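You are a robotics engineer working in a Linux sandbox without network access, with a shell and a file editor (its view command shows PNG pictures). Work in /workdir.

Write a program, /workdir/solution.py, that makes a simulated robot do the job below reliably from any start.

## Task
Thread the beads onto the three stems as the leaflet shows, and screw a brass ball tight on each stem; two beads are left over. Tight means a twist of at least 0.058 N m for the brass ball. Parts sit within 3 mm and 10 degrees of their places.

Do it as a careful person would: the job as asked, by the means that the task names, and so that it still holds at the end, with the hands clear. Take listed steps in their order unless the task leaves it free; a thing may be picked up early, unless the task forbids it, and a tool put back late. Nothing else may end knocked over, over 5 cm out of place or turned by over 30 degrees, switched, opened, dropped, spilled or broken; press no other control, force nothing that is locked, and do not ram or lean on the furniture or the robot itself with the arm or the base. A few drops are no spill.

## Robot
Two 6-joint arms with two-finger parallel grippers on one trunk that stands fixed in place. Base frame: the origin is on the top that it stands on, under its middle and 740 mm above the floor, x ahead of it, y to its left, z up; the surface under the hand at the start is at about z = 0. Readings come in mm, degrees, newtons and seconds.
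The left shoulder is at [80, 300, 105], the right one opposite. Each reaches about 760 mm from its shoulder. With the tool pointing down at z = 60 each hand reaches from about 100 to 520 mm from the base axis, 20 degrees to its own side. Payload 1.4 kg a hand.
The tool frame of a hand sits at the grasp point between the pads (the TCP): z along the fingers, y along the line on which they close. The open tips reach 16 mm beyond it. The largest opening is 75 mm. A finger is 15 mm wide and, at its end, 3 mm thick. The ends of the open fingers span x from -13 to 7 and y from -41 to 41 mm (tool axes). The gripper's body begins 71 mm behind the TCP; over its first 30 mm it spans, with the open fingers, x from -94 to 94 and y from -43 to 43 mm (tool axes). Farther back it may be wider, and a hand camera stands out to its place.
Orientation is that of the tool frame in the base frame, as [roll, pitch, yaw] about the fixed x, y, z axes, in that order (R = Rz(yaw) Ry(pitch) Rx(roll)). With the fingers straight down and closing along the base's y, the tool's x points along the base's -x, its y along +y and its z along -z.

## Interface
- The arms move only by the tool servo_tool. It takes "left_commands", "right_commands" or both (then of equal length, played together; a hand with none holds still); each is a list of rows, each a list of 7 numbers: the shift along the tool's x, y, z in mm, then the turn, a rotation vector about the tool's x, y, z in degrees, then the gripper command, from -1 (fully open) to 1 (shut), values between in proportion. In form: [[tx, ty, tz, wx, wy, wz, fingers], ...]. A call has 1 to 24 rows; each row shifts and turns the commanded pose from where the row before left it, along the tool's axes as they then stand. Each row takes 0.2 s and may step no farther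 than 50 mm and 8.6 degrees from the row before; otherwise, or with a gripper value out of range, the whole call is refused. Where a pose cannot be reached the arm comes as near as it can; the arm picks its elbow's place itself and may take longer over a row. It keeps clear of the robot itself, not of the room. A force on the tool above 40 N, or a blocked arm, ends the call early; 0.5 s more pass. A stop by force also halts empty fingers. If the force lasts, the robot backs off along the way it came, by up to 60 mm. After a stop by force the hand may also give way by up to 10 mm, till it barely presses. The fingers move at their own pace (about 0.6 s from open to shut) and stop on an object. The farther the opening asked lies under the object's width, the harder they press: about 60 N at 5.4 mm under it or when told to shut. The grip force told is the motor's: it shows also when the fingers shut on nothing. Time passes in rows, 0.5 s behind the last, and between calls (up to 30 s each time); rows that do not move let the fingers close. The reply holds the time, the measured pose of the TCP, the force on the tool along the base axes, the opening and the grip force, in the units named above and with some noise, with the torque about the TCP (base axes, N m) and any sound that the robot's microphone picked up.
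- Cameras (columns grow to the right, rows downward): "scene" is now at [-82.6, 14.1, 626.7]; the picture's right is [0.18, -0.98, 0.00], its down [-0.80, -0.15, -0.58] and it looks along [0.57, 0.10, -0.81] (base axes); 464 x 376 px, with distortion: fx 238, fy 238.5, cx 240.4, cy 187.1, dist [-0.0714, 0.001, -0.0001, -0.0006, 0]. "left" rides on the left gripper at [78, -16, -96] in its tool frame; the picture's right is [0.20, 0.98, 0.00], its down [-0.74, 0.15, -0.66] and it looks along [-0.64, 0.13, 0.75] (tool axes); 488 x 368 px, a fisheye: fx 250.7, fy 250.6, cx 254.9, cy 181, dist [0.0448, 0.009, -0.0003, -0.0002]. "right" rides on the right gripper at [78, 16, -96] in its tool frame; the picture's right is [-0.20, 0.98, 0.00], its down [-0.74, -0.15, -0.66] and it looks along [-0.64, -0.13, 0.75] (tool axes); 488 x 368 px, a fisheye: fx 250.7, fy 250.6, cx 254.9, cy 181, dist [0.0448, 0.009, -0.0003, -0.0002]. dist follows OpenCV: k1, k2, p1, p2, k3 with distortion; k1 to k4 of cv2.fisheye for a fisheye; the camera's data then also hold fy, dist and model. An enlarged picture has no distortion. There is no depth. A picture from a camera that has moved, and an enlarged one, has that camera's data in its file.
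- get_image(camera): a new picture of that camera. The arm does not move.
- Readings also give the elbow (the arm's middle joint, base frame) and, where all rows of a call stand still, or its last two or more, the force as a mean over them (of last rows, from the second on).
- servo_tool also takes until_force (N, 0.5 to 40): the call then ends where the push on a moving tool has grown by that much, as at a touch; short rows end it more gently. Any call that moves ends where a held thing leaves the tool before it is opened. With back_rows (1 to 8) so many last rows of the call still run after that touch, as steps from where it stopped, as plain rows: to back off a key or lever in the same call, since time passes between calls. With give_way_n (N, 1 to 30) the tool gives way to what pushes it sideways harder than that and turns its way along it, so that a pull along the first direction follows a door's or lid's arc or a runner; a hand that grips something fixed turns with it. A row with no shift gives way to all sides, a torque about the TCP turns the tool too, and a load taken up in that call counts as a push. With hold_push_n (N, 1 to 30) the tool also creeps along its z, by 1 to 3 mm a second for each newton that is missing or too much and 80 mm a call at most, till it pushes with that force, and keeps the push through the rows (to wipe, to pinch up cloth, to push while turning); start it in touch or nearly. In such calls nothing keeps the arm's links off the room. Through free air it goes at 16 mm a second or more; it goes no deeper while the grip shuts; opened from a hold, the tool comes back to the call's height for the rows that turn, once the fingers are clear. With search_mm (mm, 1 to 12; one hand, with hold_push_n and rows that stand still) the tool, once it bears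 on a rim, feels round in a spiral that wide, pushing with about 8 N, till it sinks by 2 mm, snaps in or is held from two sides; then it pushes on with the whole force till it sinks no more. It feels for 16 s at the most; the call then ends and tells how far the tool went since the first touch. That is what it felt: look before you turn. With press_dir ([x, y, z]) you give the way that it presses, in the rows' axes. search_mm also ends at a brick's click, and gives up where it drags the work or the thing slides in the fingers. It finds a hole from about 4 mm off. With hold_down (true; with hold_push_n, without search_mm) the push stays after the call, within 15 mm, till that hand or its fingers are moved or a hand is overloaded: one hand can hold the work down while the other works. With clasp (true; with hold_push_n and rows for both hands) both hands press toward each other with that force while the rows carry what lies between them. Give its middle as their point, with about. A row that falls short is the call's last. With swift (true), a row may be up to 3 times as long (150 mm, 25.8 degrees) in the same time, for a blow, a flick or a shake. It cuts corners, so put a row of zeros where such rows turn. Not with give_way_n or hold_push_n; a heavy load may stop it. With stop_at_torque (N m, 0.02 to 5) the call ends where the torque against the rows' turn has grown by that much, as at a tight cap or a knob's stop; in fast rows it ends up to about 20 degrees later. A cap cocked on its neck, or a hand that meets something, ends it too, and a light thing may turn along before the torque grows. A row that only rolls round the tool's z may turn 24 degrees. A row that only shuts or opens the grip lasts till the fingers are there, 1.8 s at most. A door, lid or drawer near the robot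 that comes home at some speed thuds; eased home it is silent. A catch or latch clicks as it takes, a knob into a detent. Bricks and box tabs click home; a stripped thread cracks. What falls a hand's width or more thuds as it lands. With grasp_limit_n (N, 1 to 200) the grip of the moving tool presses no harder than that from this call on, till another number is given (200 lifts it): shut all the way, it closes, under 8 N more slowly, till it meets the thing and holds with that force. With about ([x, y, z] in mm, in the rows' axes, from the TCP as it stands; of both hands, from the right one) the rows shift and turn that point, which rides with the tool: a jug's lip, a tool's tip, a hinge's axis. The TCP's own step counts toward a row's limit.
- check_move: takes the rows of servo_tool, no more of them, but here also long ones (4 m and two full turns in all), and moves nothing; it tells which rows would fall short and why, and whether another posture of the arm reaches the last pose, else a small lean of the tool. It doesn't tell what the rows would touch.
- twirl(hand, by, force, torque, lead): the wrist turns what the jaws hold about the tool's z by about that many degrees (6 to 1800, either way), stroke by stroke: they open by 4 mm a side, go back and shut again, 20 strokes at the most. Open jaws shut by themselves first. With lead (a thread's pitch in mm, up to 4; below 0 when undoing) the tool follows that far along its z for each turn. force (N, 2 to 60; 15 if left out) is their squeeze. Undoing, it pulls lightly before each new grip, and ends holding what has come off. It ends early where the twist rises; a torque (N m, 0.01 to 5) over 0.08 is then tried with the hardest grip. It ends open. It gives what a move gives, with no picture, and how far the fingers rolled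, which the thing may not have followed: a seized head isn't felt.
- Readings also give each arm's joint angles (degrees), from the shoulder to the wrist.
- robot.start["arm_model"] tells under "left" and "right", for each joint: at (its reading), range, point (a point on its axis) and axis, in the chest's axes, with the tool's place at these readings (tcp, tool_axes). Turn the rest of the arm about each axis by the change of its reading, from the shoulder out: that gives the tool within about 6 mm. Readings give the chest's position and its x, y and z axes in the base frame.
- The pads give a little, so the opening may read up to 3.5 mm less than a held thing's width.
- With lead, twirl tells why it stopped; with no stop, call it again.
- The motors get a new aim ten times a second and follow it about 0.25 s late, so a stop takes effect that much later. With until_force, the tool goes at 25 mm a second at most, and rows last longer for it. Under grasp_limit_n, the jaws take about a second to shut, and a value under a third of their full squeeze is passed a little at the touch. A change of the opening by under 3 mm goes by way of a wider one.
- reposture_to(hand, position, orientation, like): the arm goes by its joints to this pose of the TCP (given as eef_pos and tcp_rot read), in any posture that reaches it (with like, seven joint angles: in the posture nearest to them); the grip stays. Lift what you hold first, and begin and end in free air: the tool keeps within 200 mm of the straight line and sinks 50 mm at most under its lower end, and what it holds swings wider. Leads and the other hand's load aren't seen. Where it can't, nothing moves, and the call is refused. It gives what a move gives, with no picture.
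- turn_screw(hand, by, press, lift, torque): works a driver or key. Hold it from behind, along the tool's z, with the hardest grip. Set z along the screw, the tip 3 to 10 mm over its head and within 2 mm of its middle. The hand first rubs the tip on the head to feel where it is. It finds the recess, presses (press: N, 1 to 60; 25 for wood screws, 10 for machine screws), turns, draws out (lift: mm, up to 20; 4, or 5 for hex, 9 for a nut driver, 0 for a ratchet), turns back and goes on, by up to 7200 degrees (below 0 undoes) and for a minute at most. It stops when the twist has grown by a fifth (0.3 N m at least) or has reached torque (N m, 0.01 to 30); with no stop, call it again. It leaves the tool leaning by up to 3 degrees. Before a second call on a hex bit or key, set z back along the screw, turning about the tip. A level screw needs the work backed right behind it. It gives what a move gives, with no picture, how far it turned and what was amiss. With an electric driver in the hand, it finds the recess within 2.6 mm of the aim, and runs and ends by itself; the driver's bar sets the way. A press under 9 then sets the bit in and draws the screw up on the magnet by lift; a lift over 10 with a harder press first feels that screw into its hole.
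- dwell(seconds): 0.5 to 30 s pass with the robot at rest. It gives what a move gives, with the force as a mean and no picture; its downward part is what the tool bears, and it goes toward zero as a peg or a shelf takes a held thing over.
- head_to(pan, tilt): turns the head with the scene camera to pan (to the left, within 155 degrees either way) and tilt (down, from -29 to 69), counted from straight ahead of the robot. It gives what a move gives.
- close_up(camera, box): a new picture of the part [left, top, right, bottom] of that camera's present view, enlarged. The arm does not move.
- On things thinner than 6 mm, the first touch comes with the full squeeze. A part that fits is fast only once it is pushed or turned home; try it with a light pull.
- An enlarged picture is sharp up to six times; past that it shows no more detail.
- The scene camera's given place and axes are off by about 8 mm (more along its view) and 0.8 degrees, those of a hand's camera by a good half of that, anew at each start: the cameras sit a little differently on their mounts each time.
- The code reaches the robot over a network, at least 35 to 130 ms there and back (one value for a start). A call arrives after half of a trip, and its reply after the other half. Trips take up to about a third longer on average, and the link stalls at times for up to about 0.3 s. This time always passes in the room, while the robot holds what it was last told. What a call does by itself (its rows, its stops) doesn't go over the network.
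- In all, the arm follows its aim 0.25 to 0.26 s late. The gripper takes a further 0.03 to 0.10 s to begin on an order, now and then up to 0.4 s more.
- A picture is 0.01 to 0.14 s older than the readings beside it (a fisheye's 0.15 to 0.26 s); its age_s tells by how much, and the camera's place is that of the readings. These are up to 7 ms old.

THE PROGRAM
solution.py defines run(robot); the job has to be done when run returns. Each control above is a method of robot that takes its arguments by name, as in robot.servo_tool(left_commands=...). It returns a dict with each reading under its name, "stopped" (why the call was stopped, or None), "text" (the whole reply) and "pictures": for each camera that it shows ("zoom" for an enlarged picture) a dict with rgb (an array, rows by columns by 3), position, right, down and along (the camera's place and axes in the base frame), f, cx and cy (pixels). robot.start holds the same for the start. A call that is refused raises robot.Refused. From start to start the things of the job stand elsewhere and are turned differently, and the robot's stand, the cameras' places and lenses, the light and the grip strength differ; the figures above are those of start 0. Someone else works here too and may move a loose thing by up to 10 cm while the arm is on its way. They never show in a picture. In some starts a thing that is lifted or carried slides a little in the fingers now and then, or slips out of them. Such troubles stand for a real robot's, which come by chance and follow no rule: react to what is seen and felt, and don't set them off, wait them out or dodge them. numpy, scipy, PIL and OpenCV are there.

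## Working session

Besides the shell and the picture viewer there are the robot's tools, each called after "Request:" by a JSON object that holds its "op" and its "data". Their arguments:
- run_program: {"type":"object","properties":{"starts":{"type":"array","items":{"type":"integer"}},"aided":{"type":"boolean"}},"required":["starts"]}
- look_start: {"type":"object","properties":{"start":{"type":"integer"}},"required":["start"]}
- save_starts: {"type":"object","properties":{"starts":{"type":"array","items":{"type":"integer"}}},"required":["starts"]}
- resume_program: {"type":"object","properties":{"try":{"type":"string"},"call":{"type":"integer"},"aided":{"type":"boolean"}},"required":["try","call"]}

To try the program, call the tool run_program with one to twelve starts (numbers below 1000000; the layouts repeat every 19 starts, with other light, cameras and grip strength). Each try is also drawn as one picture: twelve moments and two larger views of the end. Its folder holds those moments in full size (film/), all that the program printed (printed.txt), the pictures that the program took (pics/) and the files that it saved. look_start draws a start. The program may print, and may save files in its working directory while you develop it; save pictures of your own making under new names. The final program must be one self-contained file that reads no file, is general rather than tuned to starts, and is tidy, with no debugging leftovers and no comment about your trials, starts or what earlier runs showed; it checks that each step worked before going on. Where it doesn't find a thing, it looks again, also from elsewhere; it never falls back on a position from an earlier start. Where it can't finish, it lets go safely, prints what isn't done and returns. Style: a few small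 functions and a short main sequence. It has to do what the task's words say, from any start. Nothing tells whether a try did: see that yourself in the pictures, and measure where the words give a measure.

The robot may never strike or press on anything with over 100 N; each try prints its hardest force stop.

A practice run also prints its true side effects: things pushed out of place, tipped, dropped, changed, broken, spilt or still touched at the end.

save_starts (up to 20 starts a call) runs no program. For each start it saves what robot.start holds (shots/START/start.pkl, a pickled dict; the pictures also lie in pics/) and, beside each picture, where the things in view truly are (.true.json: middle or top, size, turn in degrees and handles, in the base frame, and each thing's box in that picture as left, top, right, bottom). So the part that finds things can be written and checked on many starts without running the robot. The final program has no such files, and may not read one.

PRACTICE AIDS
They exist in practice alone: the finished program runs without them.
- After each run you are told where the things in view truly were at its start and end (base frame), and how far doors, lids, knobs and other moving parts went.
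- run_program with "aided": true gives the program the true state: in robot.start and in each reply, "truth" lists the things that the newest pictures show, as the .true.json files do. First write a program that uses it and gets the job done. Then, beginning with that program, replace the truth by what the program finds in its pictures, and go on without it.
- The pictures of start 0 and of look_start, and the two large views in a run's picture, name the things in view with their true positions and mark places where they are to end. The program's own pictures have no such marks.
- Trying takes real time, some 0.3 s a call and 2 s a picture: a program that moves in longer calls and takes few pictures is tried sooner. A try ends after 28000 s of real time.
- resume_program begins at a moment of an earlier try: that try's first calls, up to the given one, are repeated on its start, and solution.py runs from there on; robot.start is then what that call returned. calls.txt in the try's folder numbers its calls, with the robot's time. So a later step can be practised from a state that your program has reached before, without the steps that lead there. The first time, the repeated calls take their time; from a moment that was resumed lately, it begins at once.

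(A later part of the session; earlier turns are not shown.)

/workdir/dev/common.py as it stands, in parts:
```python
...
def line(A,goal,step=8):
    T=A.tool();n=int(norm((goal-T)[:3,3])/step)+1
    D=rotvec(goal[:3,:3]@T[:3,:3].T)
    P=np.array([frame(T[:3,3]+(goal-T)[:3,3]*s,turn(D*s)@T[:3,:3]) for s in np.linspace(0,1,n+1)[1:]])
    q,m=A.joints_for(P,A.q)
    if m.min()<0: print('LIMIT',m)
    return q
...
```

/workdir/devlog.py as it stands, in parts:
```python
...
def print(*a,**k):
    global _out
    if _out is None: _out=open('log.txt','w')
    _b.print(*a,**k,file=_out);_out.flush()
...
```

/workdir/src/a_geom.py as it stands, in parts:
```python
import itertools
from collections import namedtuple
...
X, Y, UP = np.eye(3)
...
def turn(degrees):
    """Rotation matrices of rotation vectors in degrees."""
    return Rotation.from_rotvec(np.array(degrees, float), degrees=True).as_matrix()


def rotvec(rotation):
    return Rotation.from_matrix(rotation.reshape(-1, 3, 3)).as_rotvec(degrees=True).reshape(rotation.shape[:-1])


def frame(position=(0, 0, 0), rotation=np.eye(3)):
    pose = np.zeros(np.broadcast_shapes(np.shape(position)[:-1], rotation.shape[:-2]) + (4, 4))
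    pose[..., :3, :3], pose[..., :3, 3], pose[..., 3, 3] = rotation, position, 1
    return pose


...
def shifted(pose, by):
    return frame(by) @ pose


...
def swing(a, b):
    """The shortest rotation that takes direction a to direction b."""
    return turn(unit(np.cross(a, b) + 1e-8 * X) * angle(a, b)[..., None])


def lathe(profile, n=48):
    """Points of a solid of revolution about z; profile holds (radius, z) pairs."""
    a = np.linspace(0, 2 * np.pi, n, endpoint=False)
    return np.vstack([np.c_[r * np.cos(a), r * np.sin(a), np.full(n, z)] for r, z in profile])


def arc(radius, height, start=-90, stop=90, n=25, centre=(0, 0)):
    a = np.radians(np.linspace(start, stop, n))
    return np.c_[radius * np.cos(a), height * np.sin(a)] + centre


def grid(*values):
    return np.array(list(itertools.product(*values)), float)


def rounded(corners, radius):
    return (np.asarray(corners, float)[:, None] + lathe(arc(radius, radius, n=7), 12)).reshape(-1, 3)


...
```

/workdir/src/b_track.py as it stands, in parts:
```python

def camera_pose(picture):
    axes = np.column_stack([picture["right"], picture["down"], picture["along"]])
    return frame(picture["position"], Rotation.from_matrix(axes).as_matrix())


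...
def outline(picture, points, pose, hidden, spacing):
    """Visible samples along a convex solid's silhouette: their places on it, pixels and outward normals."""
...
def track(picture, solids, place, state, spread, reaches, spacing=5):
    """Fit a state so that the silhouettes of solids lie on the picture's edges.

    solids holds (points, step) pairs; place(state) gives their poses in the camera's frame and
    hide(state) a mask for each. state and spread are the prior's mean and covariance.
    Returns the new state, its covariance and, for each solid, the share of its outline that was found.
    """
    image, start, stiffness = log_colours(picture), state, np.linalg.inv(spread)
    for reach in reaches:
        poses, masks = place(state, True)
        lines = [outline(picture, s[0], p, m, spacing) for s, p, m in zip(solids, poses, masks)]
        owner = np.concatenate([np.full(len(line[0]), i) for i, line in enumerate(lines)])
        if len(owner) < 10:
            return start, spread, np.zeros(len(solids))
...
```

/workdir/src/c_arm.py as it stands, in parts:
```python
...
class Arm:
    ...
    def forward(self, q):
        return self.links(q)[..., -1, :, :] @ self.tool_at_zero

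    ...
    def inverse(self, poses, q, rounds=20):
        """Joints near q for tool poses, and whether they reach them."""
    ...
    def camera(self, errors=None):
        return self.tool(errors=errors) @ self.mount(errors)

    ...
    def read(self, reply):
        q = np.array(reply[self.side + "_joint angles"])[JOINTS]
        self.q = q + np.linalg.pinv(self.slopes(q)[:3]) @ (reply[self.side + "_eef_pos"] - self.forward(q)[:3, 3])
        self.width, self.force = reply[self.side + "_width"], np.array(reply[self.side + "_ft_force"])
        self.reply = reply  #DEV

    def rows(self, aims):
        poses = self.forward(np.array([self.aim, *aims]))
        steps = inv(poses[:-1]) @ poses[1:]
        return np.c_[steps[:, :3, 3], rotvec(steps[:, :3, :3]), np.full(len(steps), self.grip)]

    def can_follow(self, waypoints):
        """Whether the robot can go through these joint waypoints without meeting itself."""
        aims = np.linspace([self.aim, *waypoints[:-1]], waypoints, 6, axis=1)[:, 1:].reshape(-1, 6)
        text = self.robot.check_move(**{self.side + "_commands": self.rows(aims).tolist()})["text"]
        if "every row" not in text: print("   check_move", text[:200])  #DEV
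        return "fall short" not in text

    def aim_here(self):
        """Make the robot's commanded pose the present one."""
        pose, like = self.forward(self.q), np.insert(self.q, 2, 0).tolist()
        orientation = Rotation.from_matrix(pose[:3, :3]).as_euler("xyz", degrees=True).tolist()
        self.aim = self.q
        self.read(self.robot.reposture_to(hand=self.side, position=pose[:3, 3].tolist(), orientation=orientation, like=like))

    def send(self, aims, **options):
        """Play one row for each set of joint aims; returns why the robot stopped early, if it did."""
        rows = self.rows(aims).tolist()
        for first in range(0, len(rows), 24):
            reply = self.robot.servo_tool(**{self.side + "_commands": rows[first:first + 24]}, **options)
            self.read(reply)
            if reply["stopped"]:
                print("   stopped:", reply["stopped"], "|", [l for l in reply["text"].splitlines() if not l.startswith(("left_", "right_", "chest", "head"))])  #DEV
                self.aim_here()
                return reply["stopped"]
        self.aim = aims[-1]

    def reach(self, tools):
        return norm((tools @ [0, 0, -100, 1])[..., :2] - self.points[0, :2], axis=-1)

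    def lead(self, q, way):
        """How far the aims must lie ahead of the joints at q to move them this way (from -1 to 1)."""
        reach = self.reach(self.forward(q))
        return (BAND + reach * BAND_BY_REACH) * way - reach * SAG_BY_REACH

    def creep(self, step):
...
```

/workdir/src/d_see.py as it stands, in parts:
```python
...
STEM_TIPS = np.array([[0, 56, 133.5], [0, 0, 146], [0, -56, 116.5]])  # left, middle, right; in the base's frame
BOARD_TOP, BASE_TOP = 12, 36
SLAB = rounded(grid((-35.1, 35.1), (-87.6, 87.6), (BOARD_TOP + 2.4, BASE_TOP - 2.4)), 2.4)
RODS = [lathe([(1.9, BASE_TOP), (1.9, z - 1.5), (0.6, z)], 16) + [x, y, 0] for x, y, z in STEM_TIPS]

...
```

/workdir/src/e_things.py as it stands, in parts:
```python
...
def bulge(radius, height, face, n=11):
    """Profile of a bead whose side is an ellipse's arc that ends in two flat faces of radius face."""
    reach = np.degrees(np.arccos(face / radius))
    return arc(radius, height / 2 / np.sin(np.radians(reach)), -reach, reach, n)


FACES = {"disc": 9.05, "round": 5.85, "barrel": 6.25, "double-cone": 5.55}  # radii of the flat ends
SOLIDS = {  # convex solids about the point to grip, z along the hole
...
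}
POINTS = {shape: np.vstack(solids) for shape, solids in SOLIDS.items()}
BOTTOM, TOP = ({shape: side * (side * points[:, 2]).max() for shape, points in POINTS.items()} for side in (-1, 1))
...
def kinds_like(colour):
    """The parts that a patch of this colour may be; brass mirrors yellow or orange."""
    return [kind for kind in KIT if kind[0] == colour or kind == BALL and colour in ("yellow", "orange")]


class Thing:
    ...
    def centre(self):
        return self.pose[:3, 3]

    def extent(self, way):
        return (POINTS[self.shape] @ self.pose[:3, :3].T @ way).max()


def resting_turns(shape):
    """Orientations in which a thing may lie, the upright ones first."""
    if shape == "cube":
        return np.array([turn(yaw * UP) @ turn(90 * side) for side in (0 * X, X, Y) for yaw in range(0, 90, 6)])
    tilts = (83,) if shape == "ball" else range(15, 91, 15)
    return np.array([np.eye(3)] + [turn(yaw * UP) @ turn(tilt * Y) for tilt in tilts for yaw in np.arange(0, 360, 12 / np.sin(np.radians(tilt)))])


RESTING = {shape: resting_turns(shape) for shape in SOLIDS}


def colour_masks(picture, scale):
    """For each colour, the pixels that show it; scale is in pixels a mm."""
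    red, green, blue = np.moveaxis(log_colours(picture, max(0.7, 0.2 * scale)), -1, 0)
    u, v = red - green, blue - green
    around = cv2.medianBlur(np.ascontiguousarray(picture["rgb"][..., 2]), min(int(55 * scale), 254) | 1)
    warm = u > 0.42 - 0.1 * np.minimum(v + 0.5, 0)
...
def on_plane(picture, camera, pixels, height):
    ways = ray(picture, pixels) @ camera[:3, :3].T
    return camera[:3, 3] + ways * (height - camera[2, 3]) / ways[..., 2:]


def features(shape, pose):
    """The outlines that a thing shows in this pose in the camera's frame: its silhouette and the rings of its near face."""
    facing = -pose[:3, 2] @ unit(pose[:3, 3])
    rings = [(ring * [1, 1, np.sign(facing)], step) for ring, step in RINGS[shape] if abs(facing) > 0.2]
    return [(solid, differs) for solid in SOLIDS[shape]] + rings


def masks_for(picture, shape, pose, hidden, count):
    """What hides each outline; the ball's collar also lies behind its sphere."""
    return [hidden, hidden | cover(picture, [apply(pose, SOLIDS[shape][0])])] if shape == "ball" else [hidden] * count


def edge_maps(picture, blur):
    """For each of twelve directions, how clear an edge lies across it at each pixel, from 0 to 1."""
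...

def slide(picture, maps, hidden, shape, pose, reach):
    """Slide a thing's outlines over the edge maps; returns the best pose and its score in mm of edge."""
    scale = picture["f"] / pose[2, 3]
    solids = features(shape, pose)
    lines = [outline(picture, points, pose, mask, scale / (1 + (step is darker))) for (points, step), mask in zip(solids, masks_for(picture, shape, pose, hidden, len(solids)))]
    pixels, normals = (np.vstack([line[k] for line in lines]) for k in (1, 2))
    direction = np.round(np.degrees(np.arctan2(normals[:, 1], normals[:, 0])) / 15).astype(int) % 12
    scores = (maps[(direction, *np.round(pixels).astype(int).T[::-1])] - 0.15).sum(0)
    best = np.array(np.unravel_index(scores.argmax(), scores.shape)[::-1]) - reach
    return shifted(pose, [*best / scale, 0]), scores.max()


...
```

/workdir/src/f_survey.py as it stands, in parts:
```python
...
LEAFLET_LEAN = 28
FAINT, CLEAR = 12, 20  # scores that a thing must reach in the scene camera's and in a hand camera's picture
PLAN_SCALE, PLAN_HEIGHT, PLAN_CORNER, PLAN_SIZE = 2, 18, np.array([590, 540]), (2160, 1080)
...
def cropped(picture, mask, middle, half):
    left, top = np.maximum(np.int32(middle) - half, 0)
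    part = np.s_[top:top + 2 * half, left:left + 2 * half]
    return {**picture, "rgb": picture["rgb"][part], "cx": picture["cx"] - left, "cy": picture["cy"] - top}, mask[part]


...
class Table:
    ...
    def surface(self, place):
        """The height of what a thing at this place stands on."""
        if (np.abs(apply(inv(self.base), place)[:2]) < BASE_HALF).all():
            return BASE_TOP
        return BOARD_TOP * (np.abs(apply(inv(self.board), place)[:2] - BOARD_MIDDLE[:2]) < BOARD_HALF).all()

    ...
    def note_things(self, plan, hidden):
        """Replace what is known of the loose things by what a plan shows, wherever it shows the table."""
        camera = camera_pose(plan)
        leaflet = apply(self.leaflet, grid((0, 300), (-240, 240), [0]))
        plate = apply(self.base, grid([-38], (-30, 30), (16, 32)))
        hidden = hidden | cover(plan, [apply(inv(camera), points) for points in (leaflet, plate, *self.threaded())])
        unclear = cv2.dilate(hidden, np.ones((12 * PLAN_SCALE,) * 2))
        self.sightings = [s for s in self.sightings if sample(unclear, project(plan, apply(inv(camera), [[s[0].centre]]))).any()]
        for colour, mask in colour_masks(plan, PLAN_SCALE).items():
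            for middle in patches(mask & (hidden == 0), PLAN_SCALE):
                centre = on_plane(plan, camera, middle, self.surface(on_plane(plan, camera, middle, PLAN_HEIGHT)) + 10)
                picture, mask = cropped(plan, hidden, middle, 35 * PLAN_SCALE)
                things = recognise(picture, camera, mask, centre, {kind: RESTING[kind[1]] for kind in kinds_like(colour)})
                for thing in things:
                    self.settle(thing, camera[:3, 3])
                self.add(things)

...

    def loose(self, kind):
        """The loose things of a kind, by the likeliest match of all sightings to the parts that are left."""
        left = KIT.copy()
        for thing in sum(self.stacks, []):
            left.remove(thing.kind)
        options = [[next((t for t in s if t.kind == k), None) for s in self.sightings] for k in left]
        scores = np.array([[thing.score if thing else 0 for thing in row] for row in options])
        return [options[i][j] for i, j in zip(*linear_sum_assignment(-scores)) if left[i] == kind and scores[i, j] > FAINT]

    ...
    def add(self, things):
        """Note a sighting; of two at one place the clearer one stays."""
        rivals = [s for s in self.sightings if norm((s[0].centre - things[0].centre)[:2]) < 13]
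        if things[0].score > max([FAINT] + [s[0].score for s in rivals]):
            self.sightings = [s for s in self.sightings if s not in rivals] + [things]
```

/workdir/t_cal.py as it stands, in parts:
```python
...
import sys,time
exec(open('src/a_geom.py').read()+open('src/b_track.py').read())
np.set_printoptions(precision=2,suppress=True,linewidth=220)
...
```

View /workdir/v/a.png

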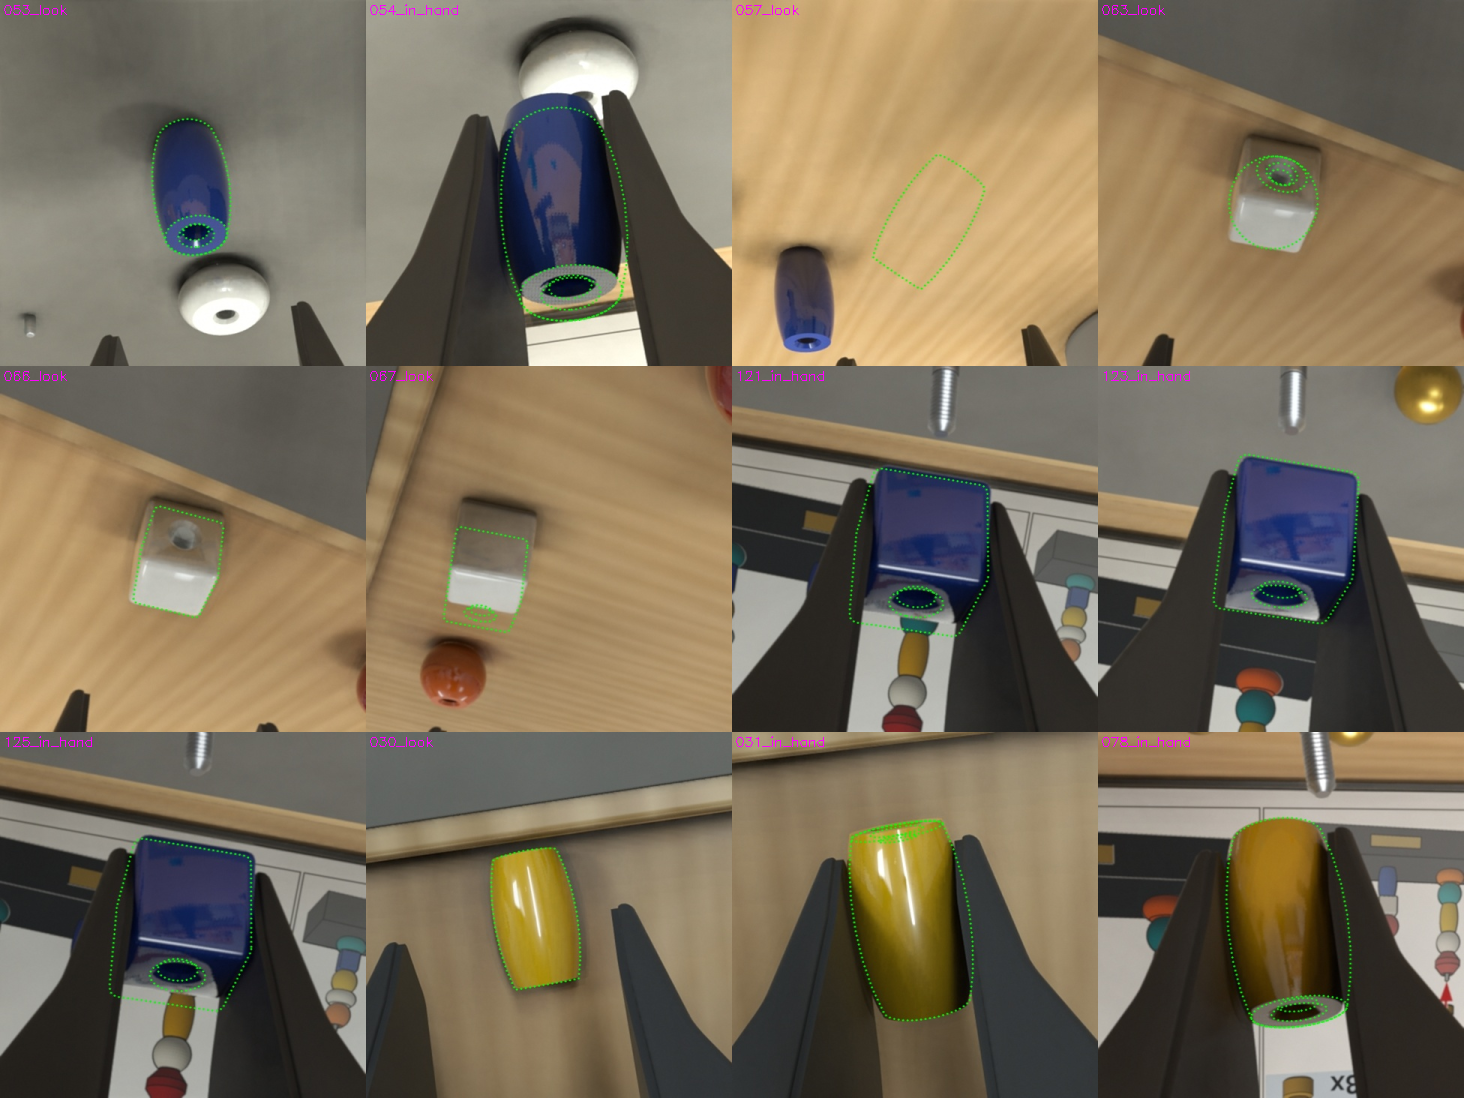

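```bash
cd /workdir; ls runs/020_start0/fits/*plan*; python3 -c "
import cv2
a=cv2.imread('runs/020_start0/fits/059_plan.jpg');cv2.imwrite('v/a.png',cv2.resize(a,None,fx=0.7,fy=0.7,interpolation=cv2.INTER_AREA))"; grep -a ^survey runs/020_start0/log.txt | tail -1 | cut -c1-1500
```

```text
runs/020_start0/fits/002_plan.jpg
runs/020_start0/fits/056_plan.jpg
runs/020_start0/fits/059_plan.jpg
survey [319.49 -40.9    0.  ] [ 0.    0.   -0.15] 15 [(('blue', 'cube'), array([340., 180.,  20.]), 58, 0), (('teal', 'disc'), array([ 345., -270.,   19.]), 53, 10), (('teal', 'round'), array([260.,  95.,  21.]), 66, 0), (('teal', 'barrel'), array([ 229., -229.,   24.]), 70, 0), (('red', 'barrel'), array([232., 205.,  24.]), 49, 0), (('red', 'barrel'), array([ 259., -285.,   24.]), 74, 0), (('orange', 'round'), array([366., 244.,  22.]), 47, 10), (('yellow', 'double-cone'), array([398., 159.,  22.]), 67, 0), (('yellow', 'barrel'), array([ 277., -230.,   24.]), 57, 0), (('yellow', 'barrel'), array([217.,  77.,  12.]), 46, 0), (('yellow', 'barrel'), array([482.,  36.,  24.]), 63, 0), (('yellow', 'barrel'), array([192., -43.,  12.]), 62, 0), (('white', 'disc'), array([ 365., -176.,   18.]), 87, 0), (('white', 'cube'), array([317., 290.,   8.]), 72, 0), (('white', 'disc'), array([163., -17.,  10.]), 43, 37)]
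```

View /workdir/v/a.png

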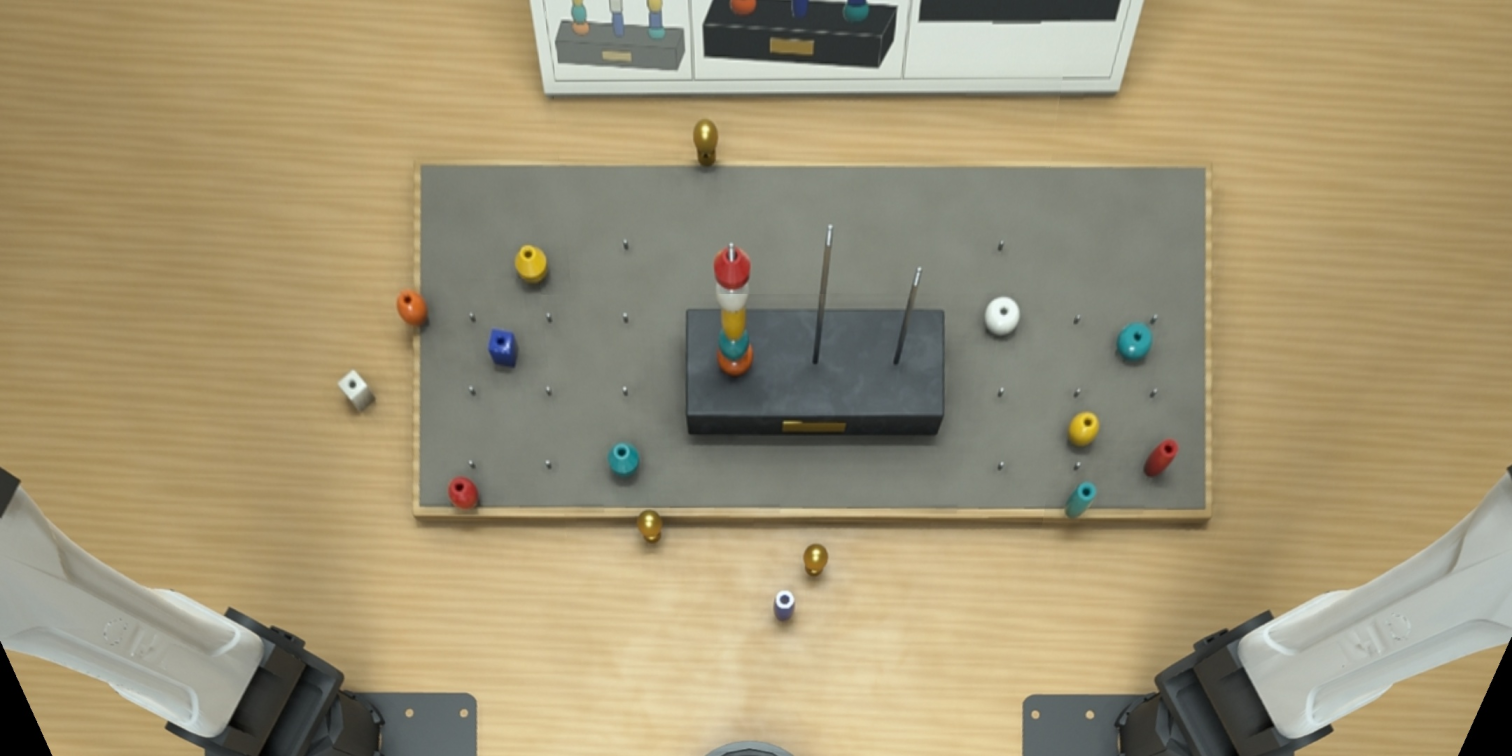

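```bash
cd /workdir; rm -rf src_bak2; cp -r src src_bak2; python3 - <<'E'
import re
def sub(f,a,b,count=1):
    s=open(f).read();assert a in s,(f,a);open(f,'w').write(s.replace(a,b,count))
def between(f,a,b,new):
    s=open(f).read();i=s.index(a);j=s.index(b,i) if b else len(s);open(f,'w').write(s[:i]+new+s[j:])
f='src/b_track.py'
sub(f,'''    solids holds (points, step) pairs; place(state) gives their poses in the camera's frame and
    hide(state) a mask for each. state and spread are the prior's mean and covariance.
''','''    solids holds (points, step) pairs; place(state, masks) gives their poses in the camera's frame and,
    with masks, also what hides each. state and spread are the prior's mean and covariance.
''')
sub(f,'def camera_pose(picture):','\n# ---------------------------------------------------------------- pictures\n\ndef camera_pose(picture):')
f='src/c_arm.py'
between(f,'    def rows(self, aims):','    def reach(self, tools):','''    def rows(self, aims):
        """Rows through these joint aims, rounded as the robot takes them, and the commanded pose in which they end."""
        pose, rows = self.forward(self.aim), []
        for goal in self.forward(np.array(aims)):
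            step = inv(pose) @ goal
            rows.append([*step[:3, 3].round(1), *rotvec(step[:3, :3]).round(2), self.grip])
            pose = pose @ frame(rows[-1][:3], turn(rows[-1][3:6]))
        return np.array(rows), pose

    def can_follow(self, waypoints):
        """Whether the robot can go through these joint waypoints without meeting itself."""
        aims = np.linspace([self.aim, *waypoints[:-1]], waypoints, 24 // len(waypoints) + 1, axis=1)[:, 1:].reshape(-1, 6)
        text = self.robot.check_move(**{self.side + "_commands": self.rows(aims)[0].tolist()})["text"]
        if "every row" not in text: print("   check_move", text[:200])  #DEV
        return "fall short" not in text

    def aim_here(self):
        """Make the robot's commanded pose the present one."""
        pose, like = self.forward(self.q), np.insert(self.q, 2, 0).tolist()
        orientation = Rotation.from_matrix(pose[:3, :3]).as_euler("xyz", degrees=True).tolist()
        with contextlib.suppress(self.robot.Refused):
            reply = self.robot.reposture_to(hand=self.side, position=pose[:3, 3].tolist(), orientation=orientation, like=like)
            self.aim = self.q
            self.read(reply)

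    def send(self, aims, **options):
        """Play one row for each set of joint aims; returns why the robot stopped early, if it did."""
        rows, end = self.rows(aims)
        for first in range(0, len(rows), 24):
            reply = self.robot.servo_tool(**{self.side + "_commands": rows[first:first + 24].tolist()}, **options)
            self.read(reply)
            if reply["stopped"]:
                print("   stopped:", reply["stopped"])  #DEV
                self.aim = self.q
                self.aim_here()
                return reply["stopped"]
        self.aim = self.inverse(end, aims[-1])[0]

''')
sub(f,'rows = self.rows(aims)\n        parts','rows = self.rows(aims)[0]\n        parts')
sub('src/a_geom.py','import itertools','import contextlib\nimport itertools')

f='src/e_things.py'
between(f,'FACES = {','POINTS = {','''FACES = {"disc": 8.9, "round": 5.75, "barrel": 6.2, "double-cone": 5.5}  # radii of the flat ends
SOLIDS = {  # convex solids about the point to grip, z along the hole
    "disc": [lathe(bulge(12.3, 10.9, FACES["disc"]))],
    "round": [lathe(bulge(10.3, 17.4, FACES["round"], 15))],
    "barrel": [lathe(bulge(7.95, 24.9, FACES["barrel"], 7))],
    "double-cone": [lathe([(FACES["double-cone"], -9.4), (10.9, -2.6), (10.9, 2.6), (FACES["double-cone"], 9.4)])],
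    "cube": [rounded(grid(*[(-6.7, 6.7)] * 3), 1.2)],
    "ball": [lathe(arc(8.9, 8.9, n=19)), lathe([(6.8, -15.9), (6.8, -8.8)])],
}
''')
between(f,'    def extent(self, way):','def resting_turns','''    def extent(self, way):
        return (POINTS[self.shape] @ self.pose[:3, :3].T @ way).max()

    def settle(self):
        """Rest a thing that was seen nearly level on the nearest surface; returns how far above it it was seen."""
        up = self.pose[2, :3]
        leanings = np.abs(up) if self.shape == "cube" else np.r_[norm(up[:2]), norm(up[:2]), abs(up[2]) + (self.shape == "ball")]
        self.pose = self.pose @ frame(rotation=swing(up * (leanings > 0.2), up))
        rise = min(self.centre[2] - self.extent(-UP) - LEVELS, key=abs)
        self.pose = shifted(self.pose, -rise * UP)
        return rise


''')
sub(f,'''RESTING = {shape: resting_turns(shape) for shape in SOLIDS}
''','''RESTING = {shape: resting_turns(shape) for shape in SOLIDS}


def resting_poses(shape, eye, places, levels):
    """Poses in which a thing may rest on one of these levels, in line with one of these places as seen from eye."""
    lifts = -(POINTS[shape] @ RESTING[shape][:, 2].T).min(0)[:, None]
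    return np.vstack([frame(eye + (place - eye) * (level + lifts - eye[2]) / (place - eye)[2], RESTING[shape]) for place in places for level in levels])
''')
between(f,'def slide(picture',None,'''def slide(picture, maps, hidden, shape, pose, spread):
    """Slide a thing's outlines over the edge maps as the spread of its place allows; returns the best pose and its score in mm of edge."""
    scale, reach = picture["f"] / pose[2, 3], maps.shape[-1] // 2
    solids = features(shape, pose)
    masks = masks_for(picture, shape, pose, hidden, len(solids))
    lines = [outline(picture, points, pose, mask, scale / (1 + (step is darker))) for (points, step), mask in zip(solids, masks)]
    pixels, normals = (np.vstack([line[k] for line in lines]) for k in (1, 2))
    direction = np.round(np.degrees(np.arctan2(normals[:, 1], normals[:, 0])) / 15).astype(int) % 12
    slopes = scale * np.c_[np.eye(2), -pose[:2, 3] / pose[2, 3]]
    steps = np.indices(maps.shape[-2:]).reshape(2, -1)[::-1] - reach
    pulls = inv(slopes @ spread[:3, :3] @ slopes.T) @ steps
    scores = maps[(direction, *np.round(pixels).astype(int).T[::-1])].sum(0).ravel() - 0.15 * len(pixels) - (steps * pulls).sum(0) / 2
    return shifted(pose, spread[:3, :3] @ slopes.T @ pulls[:, scores.argmax()]), scores.max()


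def refine(picture, hidden, shape, pose, spread):
    """Fit a thing's pose in the camera's frame to the picture's edges, which glossy rims shift alike over long stretches."""
    solids = features(shape, pose)

    def place(state, masks):
        now = frame(pose[:3, 3] + state[:3], turn(state[3:]) @ pose[:3, :3])
        return ([now] * len(solids), masks_for(picture, shape, now, hidden, len(solids))) if masks else [now] * len(solids)
    return place(track(picture, solids, place, np.zeros(6), spread / 50, (4, 3, 2), 4)[0], False)[0]


def recognise(picture, camera, hidden, guesses, sigmas):
    """What the thing in a picture may be, likeliest first.

    guesses holds for each kind the poses that it may roughly have, the expected one first;
    sigmas tells how far it may lie from the best of them, in mm along and in degrees about each axis.
    """
    axes = np.kron(np.eye(2), camera[:3, :3].T)
    spread = axes * np.square(sigmas) @ axes.T
    scale = picture["f"] / (inv(camera) @ next(iter(guesses.values()))[0])[2, 3]
    reach = int(6 * scale)
    maps = np.pad(edge_maps(picture, max(0.7, 0.2 * scale)), [(0, 0), (reach, reach), (reach, reach)])
    maps = np.lib.stride_tricks.sliding_window_view(maps, (2 * reach + 1,) * 2, axis=(1, 2))
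    things = []
    for kind, poses in guesses.items():
        tried = [slide(picture, maps, hidden, kind[1], pose, spread) for pose in inv(camera) @ poses]
        fits = []
        for pose, _ in tried[:1] + sorted(tried[1:], key=lambda t: -t[1])[:4]:
            pose = refine(picture, hidden, kind[1], slide(picture, maps, hidden, kind[1], pose, spread)[0], spread)
            score = slide(picture, maps[..., reach:reach + 1, reach:reach + 1], hidden, kind[1], pose, spread)[1]
            fits.append(Thing(kind, camera @ pose, score + 4 * (abs((camera @ pose)[:3, 2] @ poses[0, :3, 2]) > 0.98)))
        things.append(max(fits, key=lambda thing: thing.score))
    return sorted(things, key=lambda thing: -thing.score)
''')
sub('src/d_see.py','BOARD_TOP, BASE_TOP = 12, 36\n','BOARD_TOP, BASE_TOP = 12, 36\nLEVELS = np.array([BASE_TOP, BOARD_TOP, 0])\n')

f='src/f_survey.py'
between(f,'                centre = on_plane(plan, camera, middle, self.surface','    def loose(self, kind):','''                level = next(z for z in LEVELS if self.surface(on_plane(plan, camera, middle, z + 10)) >= z)
                place = on_plane(plan, camera, middle, level)
                guesses = {kind: resting_poses(kind[1], camera[:3, 3], [place], [level]) for kind in kinds_like(colour)}
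                picture, mask = cropped(plan, hidden, middle, 35 * PLAN_SCALE)
                self.add(recognise(picture, camera, mask, guesses, ON_TABLE))

''')
sub(f,'''        """Note a sighting; of two at one place the clearer one stays."""
''','''        """Note a sighting; of two at one place the clearer one stays."""
        for thing in things:
            thing.settle()
''')
sub(f,'FAINT, CLEAR = 12, 20','ON_TABLE = (6, 6, 1.5, 20, 20, 20)  # mm and degrees by which a loose thing may differ from a guess at its pose\nFAINT, CLEAR = 12, 20')
E
sed -n 1,12p src/b_track.py; grep -n "BASE_TOP + sum" src/f_survey.py
```

```text
# ---------------------------------------------------------------- pictures

def camera_pose(picture):
    axes = np.column_stack([picture["right"], picture["down"], picture["along"]])
    return frame(picture["position"], Rotation.from_matrix(axes).as_matrix())


def project(picture, points):
    """Pixels of points that are given in the camera's frame."""
    x, y, z = np.moveaxis(np.asarray(points, float), -1, 0)
94:        return BASE_TOP + sum(TOP[thing.shape] - BOTTOM[thing.shape] for thing in self.stacks[stem])
```

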